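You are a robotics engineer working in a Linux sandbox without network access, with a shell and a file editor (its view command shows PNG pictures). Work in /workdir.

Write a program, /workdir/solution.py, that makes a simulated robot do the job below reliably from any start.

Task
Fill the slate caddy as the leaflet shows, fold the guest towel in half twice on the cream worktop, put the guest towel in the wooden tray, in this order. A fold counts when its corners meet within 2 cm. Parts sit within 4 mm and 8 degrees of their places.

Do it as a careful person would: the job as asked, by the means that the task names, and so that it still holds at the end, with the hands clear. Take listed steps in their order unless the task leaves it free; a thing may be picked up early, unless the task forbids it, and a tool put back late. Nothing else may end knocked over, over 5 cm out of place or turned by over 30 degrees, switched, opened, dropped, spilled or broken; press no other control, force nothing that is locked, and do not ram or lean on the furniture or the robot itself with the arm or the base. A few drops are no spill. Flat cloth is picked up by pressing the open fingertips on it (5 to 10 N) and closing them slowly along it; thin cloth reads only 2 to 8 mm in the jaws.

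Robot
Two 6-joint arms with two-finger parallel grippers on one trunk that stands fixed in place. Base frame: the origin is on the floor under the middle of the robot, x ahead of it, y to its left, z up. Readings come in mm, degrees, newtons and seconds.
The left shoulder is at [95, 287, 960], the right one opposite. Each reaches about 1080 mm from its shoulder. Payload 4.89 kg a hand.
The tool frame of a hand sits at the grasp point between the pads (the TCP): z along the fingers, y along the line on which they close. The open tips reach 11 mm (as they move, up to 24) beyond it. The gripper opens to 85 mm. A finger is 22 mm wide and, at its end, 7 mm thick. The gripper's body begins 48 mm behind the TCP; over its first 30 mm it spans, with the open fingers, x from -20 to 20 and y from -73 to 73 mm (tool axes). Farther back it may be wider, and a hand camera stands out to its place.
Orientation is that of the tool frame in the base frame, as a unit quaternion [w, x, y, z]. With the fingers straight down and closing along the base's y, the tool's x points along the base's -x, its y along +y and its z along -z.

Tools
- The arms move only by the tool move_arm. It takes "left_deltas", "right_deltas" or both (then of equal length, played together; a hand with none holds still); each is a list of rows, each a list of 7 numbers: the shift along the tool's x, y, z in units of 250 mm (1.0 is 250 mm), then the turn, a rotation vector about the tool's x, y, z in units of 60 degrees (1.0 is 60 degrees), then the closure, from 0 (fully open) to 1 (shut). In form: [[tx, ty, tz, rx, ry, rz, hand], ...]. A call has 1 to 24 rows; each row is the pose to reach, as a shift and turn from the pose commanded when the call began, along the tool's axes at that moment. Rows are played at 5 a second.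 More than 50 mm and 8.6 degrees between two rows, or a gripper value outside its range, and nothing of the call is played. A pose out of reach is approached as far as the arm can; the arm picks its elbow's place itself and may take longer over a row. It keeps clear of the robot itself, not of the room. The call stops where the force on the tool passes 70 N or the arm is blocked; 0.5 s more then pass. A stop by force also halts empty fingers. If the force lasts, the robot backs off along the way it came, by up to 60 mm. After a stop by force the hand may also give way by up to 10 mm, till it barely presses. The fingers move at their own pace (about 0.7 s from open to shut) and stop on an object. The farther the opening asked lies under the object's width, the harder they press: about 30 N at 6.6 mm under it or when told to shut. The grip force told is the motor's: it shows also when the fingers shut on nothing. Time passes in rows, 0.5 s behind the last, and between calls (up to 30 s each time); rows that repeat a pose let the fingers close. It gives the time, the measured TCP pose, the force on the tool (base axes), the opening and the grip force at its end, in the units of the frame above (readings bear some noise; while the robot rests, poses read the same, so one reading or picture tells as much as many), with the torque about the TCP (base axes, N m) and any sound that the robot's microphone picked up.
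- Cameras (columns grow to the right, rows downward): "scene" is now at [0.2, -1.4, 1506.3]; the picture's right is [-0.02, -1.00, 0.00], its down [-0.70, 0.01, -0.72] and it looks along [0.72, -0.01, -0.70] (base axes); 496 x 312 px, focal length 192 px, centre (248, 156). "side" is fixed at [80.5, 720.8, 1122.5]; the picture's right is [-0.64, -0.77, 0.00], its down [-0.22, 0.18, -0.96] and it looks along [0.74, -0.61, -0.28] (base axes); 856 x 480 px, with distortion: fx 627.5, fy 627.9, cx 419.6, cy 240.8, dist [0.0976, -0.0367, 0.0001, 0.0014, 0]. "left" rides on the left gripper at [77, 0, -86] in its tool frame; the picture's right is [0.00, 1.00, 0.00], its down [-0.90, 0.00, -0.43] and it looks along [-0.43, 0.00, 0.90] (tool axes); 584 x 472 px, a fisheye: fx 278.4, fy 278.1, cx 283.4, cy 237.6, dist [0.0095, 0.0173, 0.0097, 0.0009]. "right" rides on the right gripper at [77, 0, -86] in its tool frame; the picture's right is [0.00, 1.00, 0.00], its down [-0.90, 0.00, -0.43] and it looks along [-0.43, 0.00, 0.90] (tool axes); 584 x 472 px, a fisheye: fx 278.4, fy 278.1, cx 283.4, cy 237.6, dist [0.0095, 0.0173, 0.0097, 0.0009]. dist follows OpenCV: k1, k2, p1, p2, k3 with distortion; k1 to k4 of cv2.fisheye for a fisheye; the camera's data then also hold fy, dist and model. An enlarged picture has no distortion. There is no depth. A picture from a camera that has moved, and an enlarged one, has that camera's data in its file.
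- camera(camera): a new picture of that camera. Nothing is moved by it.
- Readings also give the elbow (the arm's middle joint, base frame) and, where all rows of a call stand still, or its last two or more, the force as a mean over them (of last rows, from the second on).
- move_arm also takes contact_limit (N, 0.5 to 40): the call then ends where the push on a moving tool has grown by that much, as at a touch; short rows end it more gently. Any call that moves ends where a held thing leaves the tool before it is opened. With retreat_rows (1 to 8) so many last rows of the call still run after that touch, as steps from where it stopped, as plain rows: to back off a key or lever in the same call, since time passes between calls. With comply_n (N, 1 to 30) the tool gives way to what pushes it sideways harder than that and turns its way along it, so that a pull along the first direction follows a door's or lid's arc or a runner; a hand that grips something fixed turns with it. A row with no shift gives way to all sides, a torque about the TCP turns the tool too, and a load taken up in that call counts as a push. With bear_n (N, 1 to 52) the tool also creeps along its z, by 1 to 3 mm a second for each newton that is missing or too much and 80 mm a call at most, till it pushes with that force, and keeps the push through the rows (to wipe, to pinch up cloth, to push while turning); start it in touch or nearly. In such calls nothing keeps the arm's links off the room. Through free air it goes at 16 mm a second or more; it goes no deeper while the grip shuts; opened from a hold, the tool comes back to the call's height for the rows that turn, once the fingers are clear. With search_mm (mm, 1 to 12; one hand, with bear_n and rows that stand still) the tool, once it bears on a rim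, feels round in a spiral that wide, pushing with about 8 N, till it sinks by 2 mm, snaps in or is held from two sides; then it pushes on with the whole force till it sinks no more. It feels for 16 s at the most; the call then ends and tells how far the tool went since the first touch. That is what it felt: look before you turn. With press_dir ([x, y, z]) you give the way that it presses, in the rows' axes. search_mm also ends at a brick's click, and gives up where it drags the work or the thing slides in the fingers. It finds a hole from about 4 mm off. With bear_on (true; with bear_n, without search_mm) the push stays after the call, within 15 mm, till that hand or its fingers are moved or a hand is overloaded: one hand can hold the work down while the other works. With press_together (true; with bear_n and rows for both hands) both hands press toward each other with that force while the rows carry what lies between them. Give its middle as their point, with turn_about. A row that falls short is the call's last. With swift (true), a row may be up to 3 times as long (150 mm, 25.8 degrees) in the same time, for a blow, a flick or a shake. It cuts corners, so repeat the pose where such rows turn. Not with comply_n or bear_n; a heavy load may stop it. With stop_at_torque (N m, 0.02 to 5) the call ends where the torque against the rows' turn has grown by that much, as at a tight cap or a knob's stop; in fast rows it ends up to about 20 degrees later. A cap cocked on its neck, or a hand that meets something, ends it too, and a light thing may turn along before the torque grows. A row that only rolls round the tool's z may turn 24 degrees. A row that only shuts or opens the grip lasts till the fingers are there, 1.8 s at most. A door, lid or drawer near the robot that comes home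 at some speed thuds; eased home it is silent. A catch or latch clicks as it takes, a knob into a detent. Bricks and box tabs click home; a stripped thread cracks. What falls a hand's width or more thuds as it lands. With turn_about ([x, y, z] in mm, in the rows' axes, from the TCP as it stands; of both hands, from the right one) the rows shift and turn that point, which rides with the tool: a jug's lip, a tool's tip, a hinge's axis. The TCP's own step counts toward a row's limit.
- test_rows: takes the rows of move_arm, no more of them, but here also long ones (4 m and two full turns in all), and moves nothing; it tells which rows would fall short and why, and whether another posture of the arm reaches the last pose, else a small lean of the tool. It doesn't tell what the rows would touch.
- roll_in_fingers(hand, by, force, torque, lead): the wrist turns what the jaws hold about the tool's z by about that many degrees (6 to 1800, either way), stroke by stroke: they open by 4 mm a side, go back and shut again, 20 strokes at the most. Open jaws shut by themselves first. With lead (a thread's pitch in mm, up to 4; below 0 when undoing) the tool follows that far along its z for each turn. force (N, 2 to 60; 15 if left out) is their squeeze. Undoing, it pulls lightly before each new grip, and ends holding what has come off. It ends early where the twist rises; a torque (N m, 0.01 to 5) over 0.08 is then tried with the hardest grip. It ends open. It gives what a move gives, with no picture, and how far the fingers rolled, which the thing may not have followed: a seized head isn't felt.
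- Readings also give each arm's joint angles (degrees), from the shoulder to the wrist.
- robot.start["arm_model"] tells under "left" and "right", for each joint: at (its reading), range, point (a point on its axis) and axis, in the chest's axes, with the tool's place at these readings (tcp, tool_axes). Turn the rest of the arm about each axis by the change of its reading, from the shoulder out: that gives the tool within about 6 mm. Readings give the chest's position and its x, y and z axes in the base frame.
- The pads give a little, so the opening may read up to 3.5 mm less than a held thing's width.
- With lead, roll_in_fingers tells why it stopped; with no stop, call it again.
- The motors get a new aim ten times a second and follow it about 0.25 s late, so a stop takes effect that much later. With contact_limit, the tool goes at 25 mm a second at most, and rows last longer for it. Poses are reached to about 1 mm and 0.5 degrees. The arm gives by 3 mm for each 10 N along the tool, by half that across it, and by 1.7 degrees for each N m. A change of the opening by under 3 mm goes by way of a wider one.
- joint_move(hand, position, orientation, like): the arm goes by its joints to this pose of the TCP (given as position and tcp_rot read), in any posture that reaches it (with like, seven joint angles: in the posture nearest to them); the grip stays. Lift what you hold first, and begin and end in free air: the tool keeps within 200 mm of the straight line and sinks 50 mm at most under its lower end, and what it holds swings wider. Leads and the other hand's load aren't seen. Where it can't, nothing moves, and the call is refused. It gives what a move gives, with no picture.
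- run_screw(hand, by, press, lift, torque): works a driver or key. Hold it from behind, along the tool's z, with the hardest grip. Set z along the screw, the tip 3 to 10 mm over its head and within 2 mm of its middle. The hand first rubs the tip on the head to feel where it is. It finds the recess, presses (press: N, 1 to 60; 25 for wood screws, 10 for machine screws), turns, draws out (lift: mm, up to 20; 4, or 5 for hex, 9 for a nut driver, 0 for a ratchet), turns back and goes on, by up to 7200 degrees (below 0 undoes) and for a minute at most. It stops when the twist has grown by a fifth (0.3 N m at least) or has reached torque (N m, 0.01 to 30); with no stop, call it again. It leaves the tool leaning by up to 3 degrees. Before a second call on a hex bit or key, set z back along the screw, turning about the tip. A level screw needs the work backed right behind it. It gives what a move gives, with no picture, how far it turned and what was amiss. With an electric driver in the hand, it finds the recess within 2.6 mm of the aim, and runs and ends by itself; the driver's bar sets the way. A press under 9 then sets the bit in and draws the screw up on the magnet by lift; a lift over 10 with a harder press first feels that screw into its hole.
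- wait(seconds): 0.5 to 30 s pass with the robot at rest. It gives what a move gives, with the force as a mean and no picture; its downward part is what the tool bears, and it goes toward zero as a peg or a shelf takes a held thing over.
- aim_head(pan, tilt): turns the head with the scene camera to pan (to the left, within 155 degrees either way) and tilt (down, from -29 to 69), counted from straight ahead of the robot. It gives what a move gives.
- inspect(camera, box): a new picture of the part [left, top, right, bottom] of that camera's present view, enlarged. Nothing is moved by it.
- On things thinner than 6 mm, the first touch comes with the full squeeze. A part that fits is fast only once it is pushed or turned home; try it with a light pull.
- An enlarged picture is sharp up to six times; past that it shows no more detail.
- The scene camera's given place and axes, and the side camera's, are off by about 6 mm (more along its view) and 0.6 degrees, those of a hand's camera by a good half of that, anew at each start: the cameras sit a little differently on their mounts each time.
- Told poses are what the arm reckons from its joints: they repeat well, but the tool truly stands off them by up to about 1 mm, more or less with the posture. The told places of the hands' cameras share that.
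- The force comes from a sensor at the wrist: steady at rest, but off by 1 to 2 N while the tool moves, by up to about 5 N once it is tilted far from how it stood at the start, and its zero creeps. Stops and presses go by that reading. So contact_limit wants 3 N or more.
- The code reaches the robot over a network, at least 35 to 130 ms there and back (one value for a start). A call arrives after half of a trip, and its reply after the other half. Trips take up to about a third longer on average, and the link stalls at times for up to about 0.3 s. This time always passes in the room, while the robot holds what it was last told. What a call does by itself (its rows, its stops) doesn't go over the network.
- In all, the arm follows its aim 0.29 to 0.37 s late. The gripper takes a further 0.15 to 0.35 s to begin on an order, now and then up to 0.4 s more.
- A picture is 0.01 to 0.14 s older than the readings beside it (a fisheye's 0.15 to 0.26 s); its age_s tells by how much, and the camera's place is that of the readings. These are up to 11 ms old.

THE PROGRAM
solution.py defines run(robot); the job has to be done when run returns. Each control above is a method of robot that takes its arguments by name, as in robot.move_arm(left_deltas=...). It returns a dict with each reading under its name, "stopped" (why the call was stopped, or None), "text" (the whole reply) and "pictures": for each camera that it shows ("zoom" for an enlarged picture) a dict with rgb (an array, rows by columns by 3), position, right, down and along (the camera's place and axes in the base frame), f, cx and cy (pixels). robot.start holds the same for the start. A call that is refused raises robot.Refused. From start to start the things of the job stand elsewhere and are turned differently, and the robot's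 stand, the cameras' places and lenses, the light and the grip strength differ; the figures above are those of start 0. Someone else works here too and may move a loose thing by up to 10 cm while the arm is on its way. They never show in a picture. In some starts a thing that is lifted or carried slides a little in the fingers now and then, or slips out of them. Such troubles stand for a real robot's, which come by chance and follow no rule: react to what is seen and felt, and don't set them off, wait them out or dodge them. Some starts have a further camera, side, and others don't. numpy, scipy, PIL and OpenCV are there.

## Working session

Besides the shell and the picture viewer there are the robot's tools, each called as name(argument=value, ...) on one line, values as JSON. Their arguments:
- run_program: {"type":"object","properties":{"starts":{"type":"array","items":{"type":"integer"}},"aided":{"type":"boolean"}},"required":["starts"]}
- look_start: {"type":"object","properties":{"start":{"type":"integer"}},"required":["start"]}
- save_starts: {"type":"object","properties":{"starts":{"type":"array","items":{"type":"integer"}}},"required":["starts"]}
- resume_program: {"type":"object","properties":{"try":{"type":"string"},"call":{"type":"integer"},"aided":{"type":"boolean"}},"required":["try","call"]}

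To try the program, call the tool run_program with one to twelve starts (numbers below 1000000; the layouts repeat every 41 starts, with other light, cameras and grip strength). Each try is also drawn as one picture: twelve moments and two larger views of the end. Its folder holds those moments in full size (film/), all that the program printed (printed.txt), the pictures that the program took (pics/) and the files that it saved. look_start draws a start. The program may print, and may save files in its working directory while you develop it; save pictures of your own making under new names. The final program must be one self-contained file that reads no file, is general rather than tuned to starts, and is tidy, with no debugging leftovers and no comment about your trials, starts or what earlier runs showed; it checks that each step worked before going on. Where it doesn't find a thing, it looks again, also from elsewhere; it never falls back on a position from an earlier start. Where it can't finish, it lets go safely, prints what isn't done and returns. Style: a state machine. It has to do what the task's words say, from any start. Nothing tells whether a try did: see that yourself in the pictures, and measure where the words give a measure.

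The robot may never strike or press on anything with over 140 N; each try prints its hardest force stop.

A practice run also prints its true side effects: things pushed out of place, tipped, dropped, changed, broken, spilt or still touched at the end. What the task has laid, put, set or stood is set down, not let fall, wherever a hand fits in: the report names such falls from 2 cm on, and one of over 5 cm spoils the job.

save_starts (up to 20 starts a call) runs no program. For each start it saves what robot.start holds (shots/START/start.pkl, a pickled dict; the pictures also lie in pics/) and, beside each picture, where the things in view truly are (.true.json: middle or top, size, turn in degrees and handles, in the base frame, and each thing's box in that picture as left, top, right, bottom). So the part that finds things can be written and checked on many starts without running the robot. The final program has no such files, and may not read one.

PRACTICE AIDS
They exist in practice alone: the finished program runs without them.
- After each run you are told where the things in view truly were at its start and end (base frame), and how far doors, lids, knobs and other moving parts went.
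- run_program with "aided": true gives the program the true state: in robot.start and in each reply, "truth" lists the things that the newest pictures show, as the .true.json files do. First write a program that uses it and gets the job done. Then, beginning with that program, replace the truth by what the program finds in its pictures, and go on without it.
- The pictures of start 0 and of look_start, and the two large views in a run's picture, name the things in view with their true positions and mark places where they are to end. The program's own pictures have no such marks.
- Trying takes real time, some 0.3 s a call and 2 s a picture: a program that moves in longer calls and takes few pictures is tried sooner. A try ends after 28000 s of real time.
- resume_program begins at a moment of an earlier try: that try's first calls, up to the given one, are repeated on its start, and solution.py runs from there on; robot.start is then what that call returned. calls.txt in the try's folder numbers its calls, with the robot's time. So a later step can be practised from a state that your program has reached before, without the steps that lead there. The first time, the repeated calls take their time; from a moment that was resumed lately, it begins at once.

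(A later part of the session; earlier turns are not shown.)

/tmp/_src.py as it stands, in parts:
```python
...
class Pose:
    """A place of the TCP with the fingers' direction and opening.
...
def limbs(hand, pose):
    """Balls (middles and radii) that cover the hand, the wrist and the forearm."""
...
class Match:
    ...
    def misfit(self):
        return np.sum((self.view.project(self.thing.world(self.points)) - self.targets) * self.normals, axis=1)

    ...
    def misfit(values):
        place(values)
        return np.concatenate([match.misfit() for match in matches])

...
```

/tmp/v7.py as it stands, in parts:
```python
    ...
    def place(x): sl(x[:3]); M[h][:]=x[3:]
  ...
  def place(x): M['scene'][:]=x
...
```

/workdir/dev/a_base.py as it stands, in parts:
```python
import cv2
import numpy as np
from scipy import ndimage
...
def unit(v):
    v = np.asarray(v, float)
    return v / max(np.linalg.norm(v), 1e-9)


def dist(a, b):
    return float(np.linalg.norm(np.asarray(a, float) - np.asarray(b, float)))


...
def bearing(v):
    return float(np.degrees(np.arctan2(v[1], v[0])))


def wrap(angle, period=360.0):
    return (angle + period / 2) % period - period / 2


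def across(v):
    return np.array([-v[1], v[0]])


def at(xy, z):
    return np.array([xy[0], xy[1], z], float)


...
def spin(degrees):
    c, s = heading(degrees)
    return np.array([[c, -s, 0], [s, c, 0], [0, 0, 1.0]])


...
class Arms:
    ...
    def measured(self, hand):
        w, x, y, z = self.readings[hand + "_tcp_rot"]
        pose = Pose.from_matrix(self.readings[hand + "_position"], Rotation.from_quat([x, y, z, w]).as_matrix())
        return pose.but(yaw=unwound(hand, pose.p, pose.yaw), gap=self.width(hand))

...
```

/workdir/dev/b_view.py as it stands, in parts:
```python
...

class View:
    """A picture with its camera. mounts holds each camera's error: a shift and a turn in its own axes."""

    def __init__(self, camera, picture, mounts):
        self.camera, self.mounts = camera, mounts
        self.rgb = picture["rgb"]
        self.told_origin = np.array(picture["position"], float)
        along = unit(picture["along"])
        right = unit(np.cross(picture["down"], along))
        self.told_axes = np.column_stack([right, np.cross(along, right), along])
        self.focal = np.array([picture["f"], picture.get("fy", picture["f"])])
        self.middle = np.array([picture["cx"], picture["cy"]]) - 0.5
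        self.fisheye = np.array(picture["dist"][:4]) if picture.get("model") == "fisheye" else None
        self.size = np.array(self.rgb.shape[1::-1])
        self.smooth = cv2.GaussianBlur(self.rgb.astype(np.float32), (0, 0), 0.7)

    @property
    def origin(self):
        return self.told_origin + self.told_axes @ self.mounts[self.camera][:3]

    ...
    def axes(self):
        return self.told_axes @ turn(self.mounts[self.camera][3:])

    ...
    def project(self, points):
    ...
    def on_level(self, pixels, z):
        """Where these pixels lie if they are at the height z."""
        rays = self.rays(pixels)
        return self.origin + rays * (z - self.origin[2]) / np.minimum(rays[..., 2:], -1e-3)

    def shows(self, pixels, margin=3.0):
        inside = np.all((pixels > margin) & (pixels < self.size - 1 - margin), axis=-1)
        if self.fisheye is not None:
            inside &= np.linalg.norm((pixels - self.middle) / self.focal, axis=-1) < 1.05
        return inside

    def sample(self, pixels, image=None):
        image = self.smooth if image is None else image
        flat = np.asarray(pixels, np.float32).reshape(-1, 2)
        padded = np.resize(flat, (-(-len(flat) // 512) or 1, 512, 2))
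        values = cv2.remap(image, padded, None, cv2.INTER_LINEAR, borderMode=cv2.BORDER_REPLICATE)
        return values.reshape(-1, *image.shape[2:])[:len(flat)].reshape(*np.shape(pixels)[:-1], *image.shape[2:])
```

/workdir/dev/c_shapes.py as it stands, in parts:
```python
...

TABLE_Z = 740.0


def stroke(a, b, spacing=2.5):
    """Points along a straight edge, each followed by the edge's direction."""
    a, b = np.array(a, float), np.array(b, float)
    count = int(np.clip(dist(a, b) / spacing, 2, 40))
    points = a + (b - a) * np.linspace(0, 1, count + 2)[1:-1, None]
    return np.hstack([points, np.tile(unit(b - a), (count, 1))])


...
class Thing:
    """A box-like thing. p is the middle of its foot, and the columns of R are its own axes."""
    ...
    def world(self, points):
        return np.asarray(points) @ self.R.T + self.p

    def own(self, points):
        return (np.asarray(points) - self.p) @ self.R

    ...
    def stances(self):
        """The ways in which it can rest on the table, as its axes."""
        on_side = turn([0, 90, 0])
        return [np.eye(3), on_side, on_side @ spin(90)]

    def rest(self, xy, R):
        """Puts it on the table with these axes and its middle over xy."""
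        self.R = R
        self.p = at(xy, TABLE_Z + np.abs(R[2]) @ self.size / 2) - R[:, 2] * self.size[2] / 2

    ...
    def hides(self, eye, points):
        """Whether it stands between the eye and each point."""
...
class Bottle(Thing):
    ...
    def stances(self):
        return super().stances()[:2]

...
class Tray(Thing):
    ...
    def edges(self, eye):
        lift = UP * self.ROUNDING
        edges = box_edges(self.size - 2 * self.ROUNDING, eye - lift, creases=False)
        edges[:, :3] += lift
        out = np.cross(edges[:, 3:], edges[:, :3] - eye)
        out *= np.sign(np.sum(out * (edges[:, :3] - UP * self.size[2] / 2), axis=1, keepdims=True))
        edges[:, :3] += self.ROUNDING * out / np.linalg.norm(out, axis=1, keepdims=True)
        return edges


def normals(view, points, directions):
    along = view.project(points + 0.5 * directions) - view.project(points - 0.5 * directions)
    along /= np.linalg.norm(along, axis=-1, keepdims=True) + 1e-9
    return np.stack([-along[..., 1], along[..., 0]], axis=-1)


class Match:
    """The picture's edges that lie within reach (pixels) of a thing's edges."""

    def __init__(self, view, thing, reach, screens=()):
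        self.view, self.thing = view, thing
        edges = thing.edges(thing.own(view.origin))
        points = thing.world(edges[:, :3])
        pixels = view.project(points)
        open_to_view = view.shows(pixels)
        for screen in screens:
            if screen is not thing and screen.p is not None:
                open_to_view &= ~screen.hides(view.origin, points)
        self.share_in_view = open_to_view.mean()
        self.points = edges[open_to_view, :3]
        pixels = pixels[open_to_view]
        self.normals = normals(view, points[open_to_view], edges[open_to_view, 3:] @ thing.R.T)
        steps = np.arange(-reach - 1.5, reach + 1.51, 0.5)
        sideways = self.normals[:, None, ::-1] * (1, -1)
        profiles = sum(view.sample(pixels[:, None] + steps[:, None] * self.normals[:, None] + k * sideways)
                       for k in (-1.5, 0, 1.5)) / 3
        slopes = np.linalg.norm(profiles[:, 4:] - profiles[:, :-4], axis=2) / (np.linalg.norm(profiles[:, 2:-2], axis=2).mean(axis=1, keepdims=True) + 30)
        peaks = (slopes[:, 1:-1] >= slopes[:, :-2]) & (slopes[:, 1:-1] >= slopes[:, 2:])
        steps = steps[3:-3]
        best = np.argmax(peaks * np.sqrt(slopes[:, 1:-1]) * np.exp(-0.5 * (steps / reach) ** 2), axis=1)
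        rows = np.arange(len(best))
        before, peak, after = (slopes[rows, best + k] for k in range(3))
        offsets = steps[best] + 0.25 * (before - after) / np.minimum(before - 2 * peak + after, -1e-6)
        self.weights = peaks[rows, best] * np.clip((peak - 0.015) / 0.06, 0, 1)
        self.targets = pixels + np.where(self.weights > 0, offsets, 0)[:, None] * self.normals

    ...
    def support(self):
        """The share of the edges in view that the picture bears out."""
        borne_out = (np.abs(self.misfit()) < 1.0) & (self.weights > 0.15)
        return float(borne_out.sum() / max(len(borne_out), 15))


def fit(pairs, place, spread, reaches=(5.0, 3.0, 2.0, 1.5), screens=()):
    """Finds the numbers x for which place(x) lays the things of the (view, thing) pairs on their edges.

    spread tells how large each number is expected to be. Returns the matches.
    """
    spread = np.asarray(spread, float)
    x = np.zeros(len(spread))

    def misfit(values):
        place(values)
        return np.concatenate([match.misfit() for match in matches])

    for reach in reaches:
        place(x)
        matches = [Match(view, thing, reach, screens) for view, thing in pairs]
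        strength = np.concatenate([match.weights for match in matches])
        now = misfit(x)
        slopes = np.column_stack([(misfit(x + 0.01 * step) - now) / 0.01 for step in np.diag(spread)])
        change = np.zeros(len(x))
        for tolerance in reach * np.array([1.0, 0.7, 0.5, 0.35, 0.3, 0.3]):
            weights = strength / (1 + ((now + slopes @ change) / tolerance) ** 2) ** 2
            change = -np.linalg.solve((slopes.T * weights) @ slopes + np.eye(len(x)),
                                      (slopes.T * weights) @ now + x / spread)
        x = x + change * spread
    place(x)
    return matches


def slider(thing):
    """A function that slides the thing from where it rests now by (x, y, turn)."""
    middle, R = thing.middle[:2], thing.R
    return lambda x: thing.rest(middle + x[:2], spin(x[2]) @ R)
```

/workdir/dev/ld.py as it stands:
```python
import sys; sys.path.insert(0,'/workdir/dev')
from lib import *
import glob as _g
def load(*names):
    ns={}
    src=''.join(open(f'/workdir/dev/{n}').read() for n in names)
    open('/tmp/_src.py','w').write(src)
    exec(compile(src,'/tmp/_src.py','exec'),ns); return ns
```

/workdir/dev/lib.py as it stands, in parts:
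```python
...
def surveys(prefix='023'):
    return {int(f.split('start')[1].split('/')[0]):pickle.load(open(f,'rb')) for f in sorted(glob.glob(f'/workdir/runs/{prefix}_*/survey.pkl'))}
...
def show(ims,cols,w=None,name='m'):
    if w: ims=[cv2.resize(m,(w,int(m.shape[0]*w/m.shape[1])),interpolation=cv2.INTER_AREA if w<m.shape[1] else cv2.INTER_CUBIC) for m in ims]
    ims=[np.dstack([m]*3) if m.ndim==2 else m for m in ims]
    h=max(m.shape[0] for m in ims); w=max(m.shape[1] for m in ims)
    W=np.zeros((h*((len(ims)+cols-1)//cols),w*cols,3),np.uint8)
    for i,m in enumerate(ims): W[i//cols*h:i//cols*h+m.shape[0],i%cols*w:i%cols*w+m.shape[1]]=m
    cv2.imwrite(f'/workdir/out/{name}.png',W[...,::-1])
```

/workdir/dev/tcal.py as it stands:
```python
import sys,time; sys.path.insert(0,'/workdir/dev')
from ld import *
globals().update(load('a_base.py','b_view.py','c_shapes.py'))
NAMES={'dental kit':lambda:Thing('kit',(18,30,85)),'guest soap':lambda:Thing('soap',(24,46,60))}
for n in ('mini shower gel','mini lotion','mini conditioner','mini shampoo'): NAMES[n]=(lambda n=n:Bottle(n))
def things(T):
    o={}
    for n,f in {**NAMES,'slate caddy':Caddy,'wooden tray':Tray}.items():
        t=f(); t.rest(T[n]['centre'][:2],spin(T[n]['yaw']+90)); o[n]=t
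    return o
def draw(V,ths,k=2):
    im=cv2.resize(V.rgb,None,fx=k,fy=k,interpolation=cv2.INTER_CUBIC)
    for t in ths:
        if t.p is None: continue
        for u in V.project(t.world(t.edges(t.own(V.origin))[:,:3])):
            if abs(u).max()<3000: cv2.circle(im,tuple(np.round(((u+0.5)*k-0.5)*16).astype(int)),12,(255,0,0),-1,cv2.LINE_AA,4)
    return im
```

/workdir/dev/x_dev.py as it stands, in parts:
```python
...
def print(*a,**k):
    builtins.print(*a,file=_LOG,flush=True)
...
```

```bash
cd /workdir && python3 - <<'E'
s=open('dev/c_shapes.py').read()
s=s.replace('''        edges[:, :3] += self.ROUNDING * out / np.linalg.norm(out, axis=1, keepdims=True)
''','''        bulge = np.where(edges[:, 2:3] < 4, self.ROUNDING - 1.0, self.ROUNDING)
        edges[:, :3] += bulge * out / np.linalg.norm(out, axis=1, keepdims=True)
''')
s=s.replace('''def normals(view''','''class Worktop(Thing):
    """Only its front edge is measured."""

    def __init__(self):
        super().__init__("worktop", (700.0, 1400.0, 30.0))

    @property
    def front(self):
        return self.p[0] - self.size[0] / 2

    def put_front(self, x):
        self.p = np.array([x + self.size[0] / 2, 0.0, TABLE_Z - self.size[2]])

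    def edges(self, eye):
        x, z = -self.size[0] / 2, self.size[2]
        return np.vstack([stroke((x, y, z), (x, y + 250, z)) for y in (-500, -250, 0, 250)])


def normals(view''')
open('dev/c_shapes.py','w').write(s)
s=open('dev/b_view.py').read()
s=s.replace('''class View:
    """A picture with its camera. mounts holds each camera's error: a shift and a turn in its own axes."""

    def __init__(self, camera, picture, mounts):
        self.camera, self.mounts = camera, mounts
''','''class Camera:
    """What is learnt of a camera: how it is shifted and turned on its mount, and the worktop's colour in it."""

    def __init__(self):
        self.error = np.zeros(6)
        self.white = None


class View:
    """A picture with its camera. screens are things that are known to stand before the lens."""

    def __init__(self, camera, picture, screens=()):
        self.camera, self.screens = camera, list(screens)
''').replace('self.mounts[self.camera]','self.camera.error')
s=s.replace('''        self.smooth = cv2.GaussianBlur(self.rgb.astype(np.float32), (0, 0), 0.7)
''','''        self.smooth = cv2.GaussianBlur(self.rgb.astype(np.float32), (0, 0), 0.7)
        if camera.white is None:
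            pixels = self.project(np.mgrid[680:950:10, -450:550:10, TABLE_Z:TABLE_Z + 1].reshape(3, -1).T)
            camera.white = np.median(self.sample(pixels[self.shows(pixels)]), axis=0)
''')
s=s.replace('''

class Camera:''','''
TABLE_Z = 740.0

# Each colour as log(red / green) and log(blue / green), less those of the worktop.
TINTS = {"dental kit": (-0.53, -0.33), "soap": (0.0, -0.03), "shower gel": (-0.95, 0.03),
         "lotion": (0.35, 0.12), "conditioner": (0.26, 0.62), "shampoo": (0.2, -0.95),
         "caddy": (-0.08, 0.13), "tray": (0.37, -0.34), "towel": (-0.3, 0.27), "worktop": (0.0, 0.0)}


class Camera:''',1)
s+='''
    def grain(self, p):
        """The size of a pixel at this place, in mm."""
        return dist(p, self.origin) / self.focal[0]

    @cached_property
    def tints(self):
        """Each pixel's two tints, and the log of its brightness against the worktop's."""
        logs = np.log((cv2.GaussianBlur(self.smooth, (0, 0), 0.7) + 4) / (self.camera.white + 4))
        return np.dstack([logs[..., 0] - logs[..., 1], logs[..., 2] - logs[..., 1], logs.mean(axis=2)])

    def coloured(self, name):
        """The pixels that have this thing's colour."""
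        tint, light = np.array(TINTS[name]), self.tints[..., 2]
        strength = np.linalg.norm(tint)
        if strength < 0.1:
            return (np.linalg.norm(self.tints[..., :2] - tint, axis=2) < 0.09) & (light > -1.0)
        along, aside = self.tints[..., :2] @ unit(tint), np.abs(self.tints[..., :2] @ across(unit(tint)))
        if name == "caddy":
            return (along > 0.05) & (along < 0.24) & (aside < 0.08) & (light < -0.3)
        return (along > 0.55 * strength) & (aside < 0.03 + 0.25 * along)
'''
open('dev/b_view.py','w').write(s)
s=open('dev/c_shapes.py').read()
s=s.replace('TABLE_Z = 740.0\n\n\n','').replace('for screen in screens:','for screen in [*screens, *view.screens]:')
open('dev/c_shapes.py','w').write(s)
s=open('dev/a_base.py').read()
s=s.replace('import cv2\n','from functools import cached_property\n\nimport cv2\n',1)
open('dev/a_base.py','w').write(s)
E
cat > dev/d_find.py <<'E'


# ----------------------------------------------------------------------------
# Finding things
# ----------------------------------------------------------------------------

WORK_AREA = np.array([[540.0, -640.0], [1100.0, 820.0]])


def grown(mask, pixels):
    disc = cv2.getStructuringElement(cv2.MORPH_ELLIPSE, (2 * abs(pixels) + 1,) * 2)
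    return (cv2.dilate if pixels > 0 else cv2.erode)(mask.astype(np.uint8), disc) > 0


def patches(mask, join=2):
    """The pixels (column, row) of each patch in a mask, the largest first."""
    labels, count = ndimage.label(grown(mask, join))
    sizes = np.bincount(labels[mask], minlength=count + 1)
    return [np.argwhere((labels == k) & mask)[:, ::-1] for k in np.argsort(-sizes)[:12] if k and sizes[k]]


def over_worktop(view):
    """The pixels that look at the part of the worktop where the things of the job can be."""
    pixels = np.mgrid[:view.size[1], :view.size[0]][::-1].transpose(1, 2, 0)
    spots = view.on_level(pixels, TABLE_Z + 20)[..., :2]
    return view.shows(pixels) & np.all((spots > WORK_AREA[0]) & (spots < WORK_AREA[1]), axis=2)


def edge_field(view, name):
    """The edges that could be this thing's, as vectors of twice their angle, and the pixels that hint at it."""
    logs = np.log(view.smooth + 10)
    gx, gy = (cv2.Sobel(logs, cv2.CV_32F, *order) / 8 for order in ((1, 0), (0, 1)))
    field = np.dstack([(gx * gx - gy * gy).mean(axis=2), (2 * gx * gy).mean(axis=2)])
    field = cv2.GaussianBlur(field, (0, 0), 0.8)
    power = np.linalg.norm(field, axis=2)
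    colour, area = view.coloured(name), over_worktop(view)
    if name == "soap":
        possible = grown(grown(grown(colour, 1), -1), -2) & area
        weak = 3.0 * np.sqrt(np.median(power[possible]))
        hints = possible & (np.sqrt(power) > 1.5 * weak)
    else:
        hints = grown(grown(colour & area, -1), 1)
        possible, weak = grown(hints, 3), 0.02
    return (field * (possible / (power + weak ** 2))[..., None]).astype(np.float32), hints


def search(view, field, thing, middle, turns, span, step):
    """Tries the thing at these orientations all round middle, and leaves it where its edges agree best."""
    shifts = np.mgrid[-span:span + 1:step, -span:span + 1:step, 0:1].reshape(3, -1).T
    best = (-1.0, middle, turns[0])
    for R in turns:
        thing.rest(middle, R)
        edges = thing.edges(thing.own(view.origin))
        edges = edges[::max(1, len(edges) // 50)]
        points = thing.world(edges[:, :3])
        nx, ny = normals(view, points, edges[:, 3:] @ R.T).T
        seen = view.sample(view.project(points + shifts[:, None]), field)
        scores = (seen * np.column_stack([nx * nx - ny * ny, 2 * nx * ny])).sum(axis=2).mean(axis=1)
        if scores.max() > best[0]:
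            best = (scores.max(), middle + shifts[scores.argmax(), :2], R)
    thing.rest(*best[1:])
    return best[0]


def follow(views, thing, others, reaches=(4.0, 2.5, 1.5, 1.5)):
    """Fits the thing from where it is thought to rest. Returns how well each view bears it out."""
    twist = 1e-3 if isinstance(thing, Bottle) and thing.standing else 5.0
    matches = fit([(view, thing) for view in views], slider(thing), (5.0, 5.0, twist), reaches, others)
    return [match.support() for match in matches]


def likeness(view, thing, others):
    """How much of the thing's inside has its colour, counting what is in view."""
    levels = (8, 16, 56, 60) if isinstance(thing, Bottle) else np.linspace(0.25, 0.75, 4) * thing.size[2]
    points = thing.world([(x * thing.size[0], y * thing.size[1], z)
                          for x in (-0.3, 0.3) for y in (-0.3, 0.3) for z in levels])
    pixels = view.project(points)
    open_to_view = view.shows(pixels) & ~hidden(view, points, thing, others)
    colour = view.sample(pixels[open_to_view], view.coloured(thing.name).astype(np.float32))
    return float(colour.sum() / max(len(colour), 4))


def find(view, thing, others):
    """Seeks the thing in the whole view and leaves it at the best place. Returns how sure that is, up to 1."""
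    field, hints = edge_field(view, thing.name)
    large = thing.size.max() > 150
    best = (0.0, thing.p, thing.R)
    for pixels in patches(hints, join=4 if large else 6)[:10 if thing.name == "soap" else 4]:
        spots = view.on_level(pixels, TABLE_Z + 0.45 * thing.size[2])[:, :2]
        middle, sides, angle = cv2.minAreaRect(spots.astype(np.float32))
        middle = np.array(middle)
        if not 0.2 * thing.size.max() < max(sides) < 3.5 * thing.size.max():
            continue
        step = max(2.5, 1.5 * view.grain(at(middle, TABLE_Z)))
        blurred = cv2.GaussianBlur(field, (0, 0), 0.5 * step / view.grain(at(middle, TABLE_Z)))
        for stance in thing.stances():
            if large:
                ways = [angle + 90 * (sides[1] > sides[0]) + flip + np.arange(-6, 7, 1.5) for flip in (0, 180)]
            elif isinstance(thing, Bottle):
                ways = [[0.0] if stance[2, 2] > 0.9 else np.arange(0, 360, 8)]
            else:
                ways = [np.arange(0, 180, 7.5)]
            for yaws in ways:
                score = search(view, blurred, thing, middle, [spin(yaw) @ stance for yaw in yaws], 42, step)
                if score > 0.08:
                    sure = follow([view], thing, others)[0] * min(1.0, likeness(view, thing, others) / 0.6)
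                    best = max(best, (sure * min(1.0, score / 0.3) ** 0.5, thing.p, thing.R), key=lambda b: b[0])
    _, thing.p, thing.R = best
    return best[0]


def mosaic(pictures):
    """Joins enlarged pictures that were taken from one place."""
    scale = np.array([pictures[0]["f"] / picture["f"] for picture in pictures])
    corners = -scale[:, None] * [(picture["cx"], picture["cy"]) for picture in pictures]
    sizes = scale[:, None] * [picture["rgb"].shape[1::-1] for picture in pictures]
    low = corners.min(axis=0)
    size = np.floor((corners + sizes).max(axis=0) - low).astype(int)
    rgb = np.zeros((size[1], size[0], 3), np.uint8)
    for picture, k, corner in zip(pictures, scale, corners):
        shift = corner - low + (k - 1) / 2
        cv2.warpAffine(picture["rgb"], np.array([[k, 0, shift[0]], [0, k, shift[1]]]), tuple(size), rgb,
                       cv2.INTER_NEAREST if k == 1 and not np.any(shift % 1) else cv2.INTER_LINEAR, cv2.BORDER_TRANSPARENT)
    return dict(pictures[0], rgb=rgb, cx=-low[0], cy=-low[1])
E
python3 - <<'E'
s=open('/workdir/dev/c_shapes.py').read()
s=s.replace('''        open_to_view = view.shows(pixels)
        for screen in [*screens, *view.screens]:
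            if screen is not thing and screen.p is not None:
                open_to_view &= ~screen.hides(view.origin, points)
''','''        open_to_view = view.shows(pixels) & ~hidden(view, points, thing, others)
''').replace('reach, screens=()):','reach, others=()):').replace('1.5), screens=()):','1.5), others=()):').replace('reach, screens)','reach, others)')
s=s.replace('class Match:','''def hidden(view, points, thing, others):
    """Which of these points of the thing lie behind something else."""
    screens = [other for other in [*others, *view.screens] if other is not thing and other.p is not None]
    return np.any([np.zeros(len(points), bool)] + [screen.hides(view.origin, points) for screen in screens], axis=0)


class Match:''')
open('/workdir/dev/c_shapes.py','w').write(s)
s=open('/workdir/dev/tcal.py').read()
s=s.replace("'c_shapes.py'","'c_shapes.py','d_find.py'").replace("Thing('kit'","Thing('dental kit'").replace("Bottle(n)","Bottle(n[5:])")
s+='''
def cams(err=None):
    C={c:Camera() for c in('scene','left','right')}
    if err:
        for c in C: C[c].error=err[c].copy()
    return C
'''
open('/workdir/dev/tcal.py','w').write(s)
E
cat > /tmp/v9.py <<'E'
import sys; sys.path.insert(0,'/workdir/dev')
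from tcal import *
S=surveys(); cal=pickle.load(open('out/cal.pkl','rb')); np.set_printoptions(precision=2,suppress=True,linewidth=200)
ims=[]
for s,D in S.items():
  C=cams(cal[s][0]); O=things(D[-1]['truth']); true={n:(t.middle.copy(),bearing(t.R[:,0])) for n,t in O.items()}
  V=View(C['scene'],mosaic([d['pic'] for d in get(D,'zoom')])) if sys.argv[1]=='head' else View(C['left'],get(D,'survey')[0]['pic'])
  for t in O.values(): t.p=None
  t0=time.time(); line=[]
  for n in ['slate caddy','wooden tray','dental kit','mini shower gel','mini lotion','mini conditioner','mini shampoo','guest soap']:
    t=O[n]; q=find(V,t,O.values())
    if t.p is None: line.append(f'{t.name[-4:]} none'); continue
    e=dist(t.middle,true[n][0]); a=wrap(bearing(t.R[:,0])-true[n][1],360 if 'caddy' in n else 180)*('mini' not in n)
    line.append(f"{t.name[-4:]} {q:.2f} {e:.1f}"+(f"/{a:.0f}" if abs(a)>1.5 else '')+('' if t.standing else ' LY'))
  print(s,round(time.time()-t0,1),' | '.join(line)); ims.append(draw(V,O.values(),1))
show(ims[:6],1 if sys.argv[1]=='head' else 3)
E
python3 /tmp/v9.py head; python3 /tmp/v9.py hand
```

```text
0 5.7 addy 1.00 0.7 | tray 0.95 0.6 |  kit 0.91 1.1 |  gel 0.51 1.0 | tion 0.80 1.2 | oner 0.62 0.9 | mpoo 0.79 0.8 | soap 0.31 138.7/-35 LY
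1 5.5 addy 1.00 1.0 | tray 0.95 1.5 |  kit 0.96 1.8/-2 |  gel 0.57 1.3 | tion 0.86 1.4 | oner 0.34 39.6 LY | mpoo 0.54 2.9 | soap 0.18 61.7/15
11 6.9 addy 1.00 0.6 | tray 0.92 1.0 |  kit 0.86 38.8/-4 LY |  gel 0.58 0.9 | tion 0.92 0.2 | oner 0.75 1.4 | mpoo 0.92 0.8 | soap 0.30 143.3/17 LY
17 6.0 addy 1.00 0.2 | tray 0.97 1.0 |  kit 0.95 0.9/4 |  gel 0.28 35.3 LY | tion 0.91 1.1 | oner 0.63 0.2 | mpoo 0.76 0.6 | soap 0.63 1.5
22 5.9 addy 1.00 1.3 | tray 0.70 1.3 |  kit 0.94 42.0/-8 LY |  gel 0.57 4.8 | tion 0.85 2.3 | oner 0.75 3.3 | mpoo 0.84 1.7 | soap 0.29 147.1/30 LY
25 8.0 addy 1.00 1.3 | tray 0.93 1.9 |  kit 0.98 1.5 |  gel 0.49 1.0 | tion 0.87 1.7 | oner 0.84 3.1 | mpoo 0.71 2.1 | soap 0.19 385.2/-15 LY
31 6.3 addy 1.00 0.9 | tray 0.94 2.3 |  kit 0.83 40.1/5 LY |  gel 0.63 1.6 | tion 0.81 1.9 | oner 0.86 1.9 | mpoo 0.91 1.6 | soap 0.73 2.3/2
33 7.5 addy 1.00 1.2 | tray 0.92 2.1 |  kit 0.79 52.7/12 LY |  gel 0.57 1.7 | tion 0.82 0.4 | oner 0.56 1.3 | mpoo 0.76 0.7 | soap 0.79 1.0/3
34 6.1 addy 1.00 1.3 | tray 0.92 0.9 |  kit 0.91 0.6/2 |  gel 0.72 0.6 | tion 0.86 1.7 | oner 0.81 1.3 | mpoo 0.84 1.4 | soap 0.32 256.1/-53 LY
40 5.6 addy 1.00 1.1 | tray 0.69 2.1 |  kit 0.81 39.2/-14 LY |  gel 0.61 3.2 | tion 0.91 2.9 | oner 0.42 1.8 | mpoo 0.74 0.7 | soap 0.21 573.7/32 LY
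5 6.1 addy 0.98 1.1 | tray 0.97 0.6 |  kit 0.91 0.9/-3 |  gel 0.53 1.7 | tion 0.93 2.4 | oner 0.69 0.6 | mpoo 0.80 2.5 | soap none
8 6.4 addy 1.00 0.7 | tray 0.97 1.9 |  kit 0.87 1.1 |  gel 0.69 3.2 | tion 0.47 1.1 | oner 0.38 41.5 LY | mpoo 0.88 1.5 | soap 0.32 179.8/24 LY
0 9.2 addy 0.24 489.0/175 | tray none |  kit 0.75 51.2/57 LY |  gel 0.14 43.5 | tion 0.11 12.9 | oner 0.37 1.3 | mpoo 0.15 26.8 | soap 0.66 242.1/-64 LY
1 7.0 addy 0.97 1.6 | tray none |  kit 0.81 0.6/3 |  gel 0.16 18.9 | tion 0.80 1.2 | oner 0.13 13.9 | mpoo none | soap 0.62 215.5/72 LY
11 7.3 addy 0.97 1.9 | tray none |  kit 0.87 0.5 |  gel 0.14 39.7 | tion 0.54 0.2 | oner 0.21 27.4 | mpoo 0.49 0.4 | soap 0.69 315.8/-88 LY
17 5.5 addy 0.20 399.7/-82 | tray none |  kit 0.75 0.5 |  gel none | tion 0.33 0.5 | oner 0.19 15.9 | mpoo 0.10 5.5 | soap 0.56 26.0/9 LY
22 6.1 addy 1.00 6.3 | tray none |  kit 0.91 4.9 |  gel 0.19 26.6 | tion 0.20 24.0 | oner 0.14 42.5 LY | mpoo 0.15 27.1 | soap 0.62 5.4/5
25 8.8 addy 0.33 46.6/160 | tray none |  kit 0.92 2.9/3 |  gel 0.15 24.2 | tion 0.40 2.1 | oner 0.14 36.0 | mpoo 0.37 4.5 | soap 0.39 695.1/37 LY
31 7.1 addy 0.92 1.3 | tray none |  kit 0.60 1.3/20 |  gel 0.13 25.2 | tion 0.34 1.0 | oner 0.16 19.3 | mpoo none | soap 0.79 18.9/42
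33 7.9 addy 0.40 88.0/164 | tray none |  kit 0.92 0.5/-3 |  gel 0.10 44.3 | tion 0.63 2.1 | oner 0.66 1.8 | mpoo 0.14 17.1 | soap 0.70 0.2
34 4.8 addy 1.00 1.8 | tray none |  kit 0.91 1.3/2 |  gel 0.13 26.7 | tion 0.81 1.4 | oner 0.14 49.2 LY | mpoo 0.13 14.9 | soap 0.42 411.8/-40
40 4.3 addy 0.48 89.8/-179 | tray none |  kit 0.93 2.4/2 |  gel none | tion 0.68 1.1 | oner 0.18 33.6 | mpoo 0.17 15.4 | soap 0.27 220.4/45 LY
5 6.9 addy 0.39 85.7/-7 | tray none |  kit 0.69 1.4 |  gel 0.12 41.6 LY | tion 0.63 1.3 | oner 0.13 39.1 LY | mpoo 0.37 3.1 | soap 0.69 1.7
8 4.9 addy 1.00 0.8 | tray none |  kit 0.75 1.4/8 |  gel 0.13 42.4 | tion 0.64 0.6 | oner 0.13 18.5 | mpoo 0.45 1.8 | soap 0.39 482.4/84 LY
```

```bash
cd /workdir && cat > /tmp/v10.py <<'E'
import sys; sys.path.insert(0,'/workdir/dev')
from tcal import *
S=surveys(); cal=pickle.load(open('out/cal.pkl','rb'))
ims=[]
COLS={'dental kit':(0,255,0),'shower gel':(0,255,255),'lotion':(255,128,160),'conditioner':(160,0,255),'shampoo':(255,255,0),'caddy':(90,90,90),'tray':(150,70,0),'towel':(0,0,255)}
for s in map(int,sys.argv[1:]):
  D=S[s]; C=cams(cal[s][0])
  for V in (View(C['scene'],mosaic([d['pic'] for d in get(D,'zoom')[:2]])),View(C['left'],get(D,'survey')[0]['pic'])):
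    im=np.zeros_like(V.rgb)
    for n,c in COLS.items(): im[V.coloured(n)]=c
    f,h=edge_field(V,'soap'); im[h]=(255,255,255)
    ims.append(np.vstack([V.rgb[:330],im[:330]]))
show(ims,2)
E
python3 /tmp/v10.py 0 25
```

```text
(no output)
```

View /workdir/out/m.png

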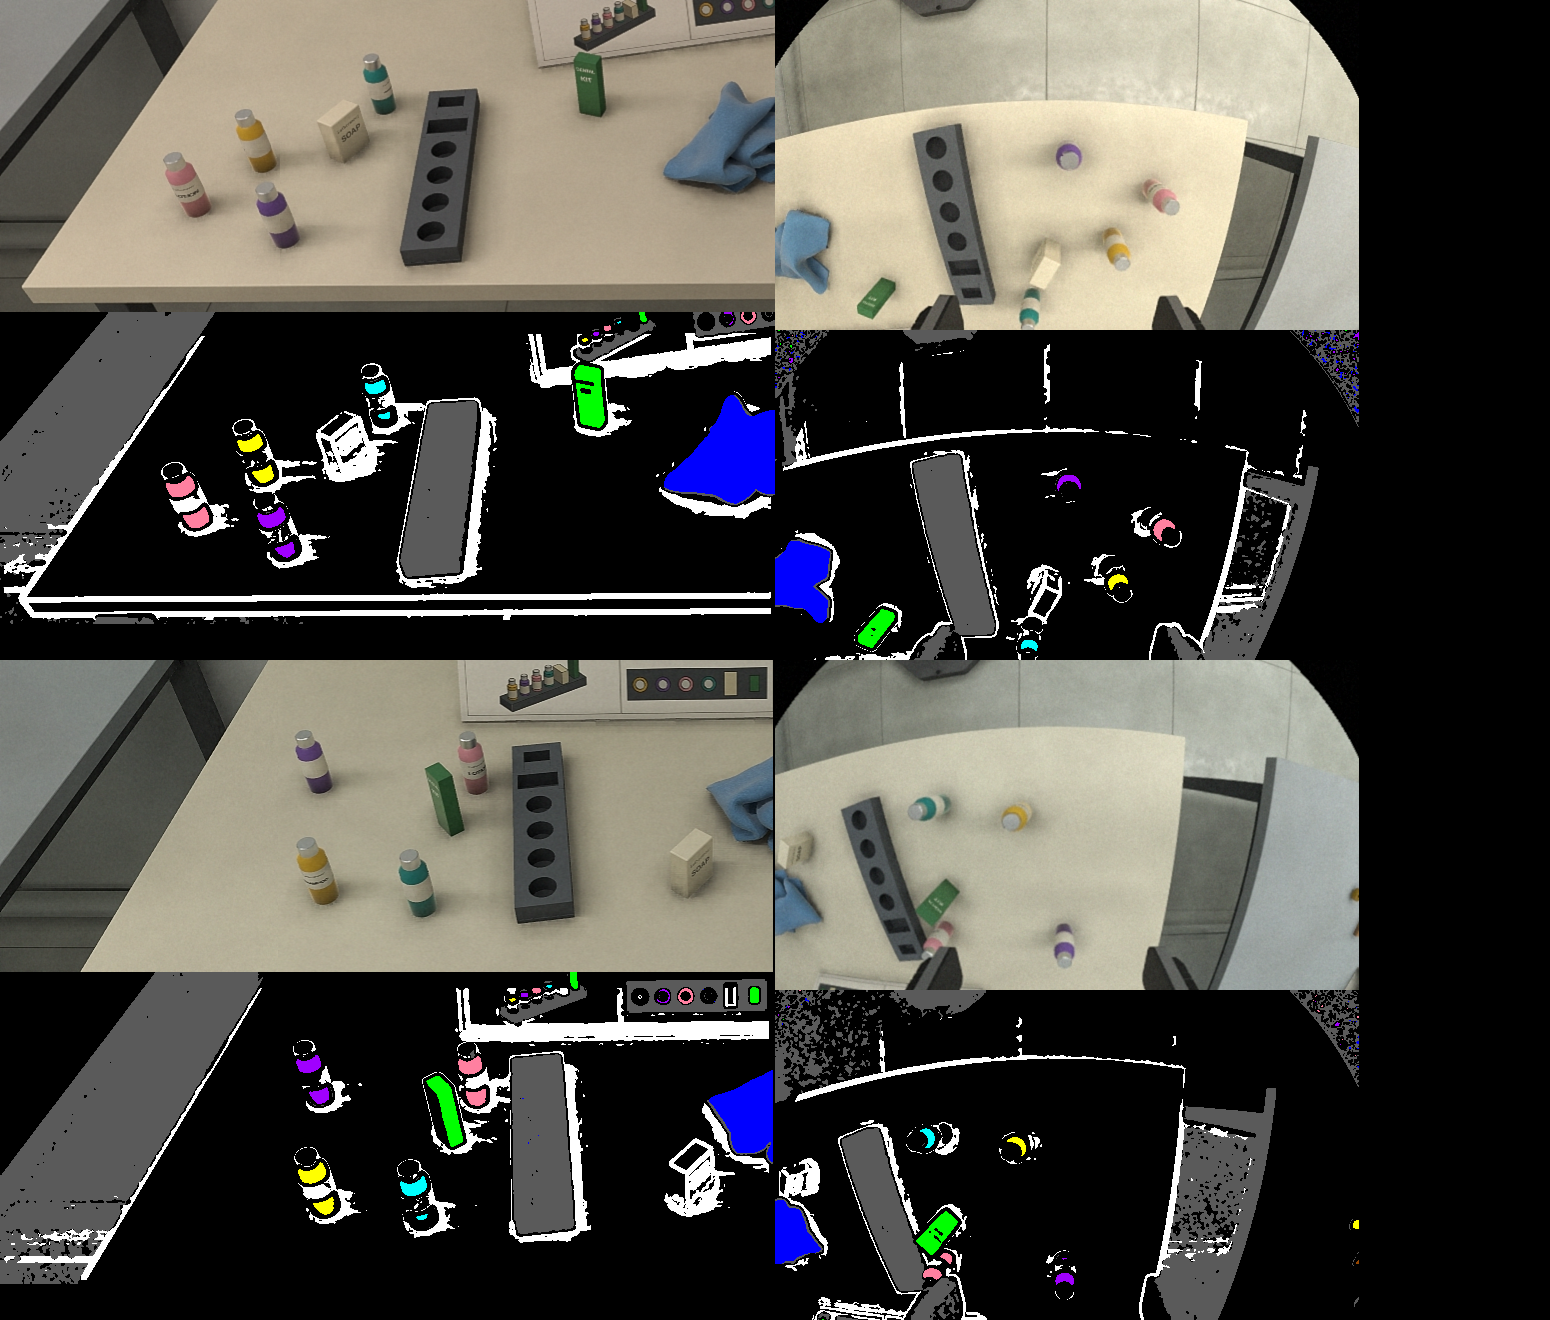

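```bash
cd /workdir && python3 - <<'E'
s=open('dev/b_view.py').read()
s=s.replace('''        return (along > 0.55 * strength) & (aside < 0.03 + 0.25 * along)
''','''        return (along > min(0.55 * strength, 0.25)) & (aside < 0.02 + 0.25 * along) & (light > -2.0)

    @cached_property
    def work_area(self):
        """The pixels that look at the part of the worktop where the things of the job can be."""
        pixels = np.mgrid[:self.size[1], :self.size[0]][::-1].transpose(1, 2, 0)
        spots = self.on_level(pixels, TABLE_Z + 20)[..., :2]
        return self.shows(pixels) & np.all((spots > WORK_AREA[0]) & (spots < WORK_AREA[1]), axis=2)

    @cached_property
    def edge_field(self):
        """The sharp edges, as vectors of twice their angle whose length is the square of their strength."""
        logs = np.log(self.smooth + 10)
        logs -= cv2.GaussianBlur(logs, (0, 0), 3.5)
        gx, gy = (cv2.Sobel(logs, cv2.CV_32F, *order) / 8 for order in ((1, 0), (0, 1)))
        return cv2.GaussianBlur(np.dstack([(gx * gx - gy * gy).mean(axis=2), (2 * gx * gy).mean(axis=2)]), (0, 0), 0.8)
''')
s=s.replace('TABLE_Z = 740.0\n','TABLE_Z = 740.0\nWORK_AREA = np.array([[540.0, -640.0], [1100.0, 820.0]])\n')
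open('dev/b_view.py','w').write(s)

s=open('dev/c_shapes.py').read()
s=s.replace('''def normals(view''','''class Limbs:
    """An arm as something that hides things."""

    def __init__(self, hand, pose):
        self.p, self.radii = limbs(hand, pose) or (None, None)

    def hides(self, eye, points):
        balls, ways = self.p - eye, points - eye
        lengths = np.linalg.norm(ways, axis=1, keepdims=True)
        depths = np.clip(ways / lengths @ balls.T, 0, lengths)
        misses = np.sum(balls ** 2, axis=1) - 2 * depths * (ways / lengths @ balls.T) + depths ** 2
        return np.any((misses < self.radii ** 2) & (np.linalg.norm(balls, axis=1) > self.radii + 15), axis=1)


def normals(view''')
open('dev/c_shapes.py','w').write(s)

s=open('dev/d_find.py').read()
a=s.index('def over_worktop'); b=s.index('def search')
s=s[:a]+'''def clues(view, name):
    """The edges that could be this thing's, and the pixels that hint at its place."""
    power = np.linalg.norm(view.edge_field, axis=2)
    colour = view.coloured(name) & view.work_area
    if name == "soap":
        possible = grown(grown(colour, 1), -3)
        weak = 3.0 * np.sqrt(np.median(power[possible]))
        light = np.where(possible, view.tints[..., 2], np.median(view.tints[..., 2][possible])).astype(np.float32)
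        reach = int(28 / view.grain(view.on_level(view.middle, TABLE_Z + 50)))
        ground = cv2.morphologyEx(light, cv2.MORPH_OPEN, np.ones((2 * reach + 1,) * 2, np.uint8))
        hints = grown(grown(possible & (light > ground + 0.09), -2), 2)
    else:
        hints = grown(grown(colour, -1), 1)
        possible, weak = grown(hints, 4), 0.015
    return (view.edge_field * (possible / (power + weak ** 2))[..., None]).astype(np.float32), hints


'''+s[b:]
s=s.replace('WORK_AREA = np.array([[540.0, -640.0], [1100.0, 820.0]])\n\n\n','')
a=s.index('def follow'); b=s.index('def mosaic')
s=s[:a]+'''def likeness(view, thing, others):
    """How much of the thing's inside has its colour, counting what is in view."""
    levels = (10, 56, 60) if isinstance(thing, Bottle) else np.array([0.3, 0.5, 0.7]) * thing.size[2]
    points = thing.world([(x * thing.size[0], y * thing.size[1], z)
                          for x in (-0.3, 0.3) for y in (-0.3, 0.3) for z in levels])
    pixels = view.project(points)
    open_to_view = view.shows(pixels) & ~hidden(view, points, thing, others)
    colour = view.sample(pixels[open_to_view], view.coloured(thing.name).astype(np.float32))
    return float(colour.sum() / max(len(colour), 2))


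def follow(views, thing, others, reaches=(4.0, 2.5, 1.5, 1.5)):
    """Fits the thing from where it is thought to rest. Returns how well the views bear it out, up to 1."""
    twist = 1e-3 if isinstance(thing, Bottle) and thing.standing else 5.0
    matches = fit([(view, thing) for view in views], slider(thing), (5.0, 5.0, twist), reaches, others)
    shares = np.array([match.share_in_view for match in matches])
    marks = [match.support() * min(1.0, 0.3 + likeness(match.view, thing, others) / 0.4) for match in matches]
    return float(shares @ marks / max(shares.sum(), 0.5))


def orientations(thing, stance, direction):
    """Lists of the orientations to try; a large thing lies nearly along the direction of its patch."""
    if thing.size.max() > 150:
        ways = [direction + flip + np.arange(-6, 7, 1.5) for flip in (0, 180)]
    elif isinstance(thing, Bottle):
        ways = [[0.0] if stance[2, 2] > 0.9 else np.arange(0, 360, 8)]
    else:
        ways = [np.arange(0, 180, 7.5)]
    return [[spin(yaw) @ stance for yaw in yaws] for yaws in ways]


def find(views, thing, others):
    """Seeks the thing all over the views and leaves it at the best place. Returns how sure that is, up to 1."""
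    best, sure = (0.0, thing.p, thing.R), 0.0
    for view in views:
        field, hints = clues(view, thing.name)
        for pixels in patches(hints, join=1 if thing.name == "soap" else 5)[:10 if thing.name == "soap" else 4]:
            for stance in thing.stances():
                height = np.abs(stance[2]) @ thing.size
                spots = view.on_level(pixels, TABLE_Z + height * (1.0 if thing.name == "soap" else 0.5))
                middle, sides, angle = cv2.minAreaRect(spots[:, :2].astype(np.float32))
                if not 0.15 < max(sides) / thing.size.max() < 3.0:
                    continue
                grain = view.grain(spots[0])
                step = max(2.5, 1.5 * grain)
                blurred = cv2.GaussianBlur(field, (0, 0), 0.4 * step / grain)
                for turns in orientations(thing, stance, angle + 90 * (sides[1] > sides[0])):
                    score = search(view, blurred, thing, np.array(middle), turns, 42, step)
                    if score > 0.1:
                        trust = follow(views, thing, others)
                        merit = trust * min(score, 0.4) ** 0.5 * (1.0 if thing.standing else 0.8)
                        if merit > best[0]:
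                            best, sure = (merit, thing.p, thing.R), trust
    _, thing.p, thing.R = best
    return sure


'''+s[b:]
open('dev/d_find.py','w').write(s)
E
cat > /tmp/v9.py <<'E'
import sys; sys.path.insert(0,'/workdir/dev')
from tcal import *
S=surveys(); cal=pickle.load(open('out/cal.pkl','rb')); np.set_printoptions(precision=2,suppress=True,linewidth=200)
ims=[]
def hv(C,d): return View(C['left'],d['pic'],[Limbs('left',Pose(**d['aim']['left']))])
for s,D in S.items():
  C=cams(cal[s][0]); O=things(D[-1]['truth']); true={n:(t.middle.copy(),bearing(t.R[:,0])) for n,t in O.items()}
  H=View(C['scene'],mosaic([d['pic'] for d in get(D,'zoom')])); L=hv(C,get(D,'survey')[0])
  for t in O.values(): t.p=None
  t0=time.time(); line=[]
  for n in ['slate caddy','wooden tray','dental kit','mini shower gel','mini lotion','mini conditioner','mini shampoo','guest soap']:
    Vs={'head':[H],'hand':[L],'both':[H,L]}.get(sys.argv[1]) or ([hv(C,get(D,n)[0])] if get(D,n) else [H])
    t=O[n]; q=find(Vs,t,O.values())
    if t.p is None: line.append(f'{t.name[-4:]} none'); continue
    e=dist(t.middle,true[n][0]); a=wrap(bearing(t.R[:,0])-true[n][1],360 if 'caddy' in n else 180)*('mini' not in n)
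    line.append(f"{t.name[-4:]} {q:.2f} {e:.1f}"+(f"/{a:.0f}" if abs(a)>1.5 else '')+('' if t.standing else ' LY'))
  print(s,round(time.time()-t0,1),' | '.join(line)); ims.append(draw(Vs[0],O.values(),1))
show(ims[:6],1 if sys.argv[1]=='head' else 3)
E
python3 /tmp/v9.py head > /tmp/o1 & python3 /tmp/v9.py close > /tmp/o2; wait; cat /tmp/o1 /tmp/o2
```

```text
0 6.6 addy 1.00 0.7 | tray 0.95 0.6 |  kit 0.91 1.1 |  gel 0.90 1.0 | tion 0.83 1.2 | oner 0.88 1.0 | mpoo 0.91 0.8 | soap 0.54 288.6/-50
1 6.9 addy 1.00 1.0 | tray 0.95 1.5 |  kit 0.96 1.8/-2 |  gel 0.87 1.3 | tion 0.87 1.4 | oner 0.89 1.9 | mpoo 0.66 2.9 | soap 0.56 495.4/83 LY
11 7.4 addy 1.00 0.6 | tray 0.92 1.0 |  kit 0.79 1.5 |  gel 0.92 0.9 | tion 0.92 0.2 | oner 0.86 1.5 | mpoo 0.92 0.8 | soap 0.85 1.4
17 9.1 addy 1.00 0.2 | tray 0.97 1.0 |  kit 0.95 0.9/4 |  gel 0.38 36.1 LY | tion 0.91 1.1 | oner 0.88 0.2 | mpoo 0.93 0.6 | soap 0.66 1.5
22 6.0 addy 1.00 1.3 | tray 0.70 1.3 |  kit 0.90 4.9 |  gel 0.83 4.8 | tion 0.85 2.2 | oner 0.83 3.3 | mpoo 0.89 1.7 | soap 0.57 324.9/24 LY
25 7.5 addy 1.00 1.3 | tray 0.93 1.9 |  kit 0.98 1.6 |  gel 0.88 1.0 | tion 0.87 1.7 | oner 0.90 3.1 | mpoo 0.84 2.1 | soap 0.75 0.8
31 10.1 addy 1.00 0.9 | tray 0.94 2.3 |  kit 0.79 0.3 |  gel 0.94 1.5 | tion 0.81 1.9 | oner 0.92 1.9 | mpoo 0.91 1.6 | soap 0.75 2.3
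33 8.7 addy 1.00 1.2 | tray 0.92 2.1 |  kit 0.66 1.6/3 |  gel 0.95 1.7 | tion 0.84 0.4 | oner 0.83 1.3 | mpoo 0.86 0.7 | soap 0.44 64.8/6
34 10.3 addy 1.00 1.3 | tray 0.93 0.9 |  kit 0.91 0.5/2 |  gel 0.87 0.6 | tion 0.86 1.7 | oner 0.88 1.3 | mpoo 0.83 1.4 | soap 0.43 288.3/-55
40 10.3 addy 1.00 1.1 | tray 0.69 2.1 |  kit 0.69 2.8/-6 |  gel 0.83 3.2 | tion 0.91 2.9 | oner 0.69 1.8 | mpoo 0.88 0.8 | soap 0.75 36.6/-27 LY
5 10.8 addy 0.98 1.1 | tray 0.97 0.6 |  kit 0.91 0.9/-3 |  gel 0.87 1.7 | tion 0.93 2.4 | oner 0.85 0.6 | mpoo 0.86 2.5 | soap 0.81 2.8
8 8.5 addy 1.00 0.7 | tray 0.97 1.9 |  kit 0.87 1.1 |  gel 0.94 3.1 | tion 0.80 1.1 | oner 0.77 0.7 | mpoo 0.88 1.5 | soap 0.49 384.7/68
0 8.2 addy 1.00 0.7 | tray 0.95 0.6 |  kit 0.92 0.7 |  gel 0.26 8.6 | tion 0.26 10.6 | oner 0.20 10.2 | mpoo 0.92 1.2 | soap 0.57 1.6
1 8.7 addy 1.00 1.0 | tray 0.95 1.5 |  kit 0.90 1.3 |  gel 0.22 11.6 | tion 0.30 11.8 | oner 0.32 9.3 | mpoo 0.85 0.6 | soap 0.61 11.2 LY
11 7.5 addy 1.00 0.6 | tray 0.92 1.0 |  kit 1.00 0.4 |  gel 0.29 8.4 | tion 0.38 9.0 | oner 0.29 8.8 | mpoo 0.90 1.2 | soap 0.47 240.3/87
17 10.5 addy 1.00 0.2 | tray 0.97 1.0 |  kit 0.92 1.6 |  gel 0.30 8.4 | tion 0.24 10.6 | oner 0.33 8.1 | mpoo 0.29 7.7 | soap 0.58 0.7/-4
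22 8.6 addy 1.00 1.3 | tray 0.70 1.3 |  kit 1.00 1.2 |  gel 0.39 7.4 | tion 0.40 9.4 | oner 0.31 9.4 | mpoo 0.39 7.4 | soap 0.57 2.3
25 8.1 addy 1.00 1.3 | tray 0.93 1.9 |  kit 0.91 1.9 |  gel 0.20 10.4 | tion 0.34 11.0 | oner 0.30 9.9 | mpoo 0.29 12.6 | soap 0.57 1.1
31 9.0 addy 1.00 0.9 | tray 0.94 2.3 |  kit 0.92 0.3 |  gel 0.25 9.3 | tion 0.33 10.2 | oner 0.30 10.6 | mpoo 0.87 0.7 | soap 0.54 145.8/-49 LY
33 9.1 addy 1.00 1.2 | tray 0.92 2.1 |  kit 0.94 1.2/-2 |  gel 0.36 8.4 | tion 0.39 8.8 | oner 0.29 11.6 | mpoo 0.39 8.2 | soap 0.41 233.9/-25 LY
34 9.3 addy 1.00 1.3 | tray 0.93 0.9 |  kit 0.90 0.3 |  gel 0.18 11.3 | tion 0.41 8.9 | oner 0.34 7.8 | mpoo 0.18 11.1 | soap 0.63 368.0/-37
40 10.0 addy 1.00 1.1 | tray 0.69 2.1 |  kit 1.00 1.3 |  gel 0.31 11.1 | tion 0.34 8.0 | oner 0.26 9.2 | mpoo 0.32 8.9 | soap 0.56 1.8
5 8.1 addy 0.98 1.1 | tray 0.97 0.6 |  kit 0.97 0.6 |  gel 0.37 7.2 | tion 0.41 7.8 | oner 0.37 6.9 | mpoo 0.24 11.3 | soap 0.51 46.9/-70
8 9.8 addy 1.00 0.7 | tray 0.97 1.9 |  kit 0.92 0.8 |  gel 0.19 11.6 | tion 0.33 12.0 | oner 0.27 9.4 | mpoo 0.92 0.5 | soap 0.49 243.5/85
```

```bash
cd /workdir && cat > /tmp/v11.py <<'E'
import sys; sys.path.insert(0,'/workdir/dev')
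from tcal import *
S=surveys(); cal=pickle.load(open('out/cal.pkl','rb'))
ims=[]
def dm(V,t,others,k=4,r=50):
    m=Match(V,t,1.5,others); c=V.project(t.middle)
    A=np.array([[k,0,k*(r-c[0])],[0,k,k*(r-c[1])]]); im=cv2.warpAffine(V.rgb,A,(2*r*k,2*r*k),flags=cv2.INTER_CUBIC)
    ok=(abs(m.misfit())<1)&(m.weights>0.15)
    for u,o in zip(V.project(t.world(m.points)),ok): cv2.circle(im,tuple(np.round((A@[*u,1])*16).astype(int)),22,(0,255,0) if o else (255,0,0),-1,cv2.LINE_AA,4)
    return im
for s in (0,11,33):
  D=S[s]; C=cams(cal[s][0]); O=things(D[-1]['truth'])
  for n in ('mini shower gel','mini lotion','guest soap'):
    V=View(C['left'],get(D,n)[0]['pic']); follow([V],O[n],[],(2,1.5)); ims.append(dm(V,O[n],[]))
  H=View(C['scene'],mosaic([d['pic'] for d in get(D,'zoom')])); follow([H],O[n],O.values(),(2,1.5)); ims.append(dm(H,O[n],O.values()))
show(ims,4)
E
python3 /tmp/v11.py
```

```text
(no output)
```

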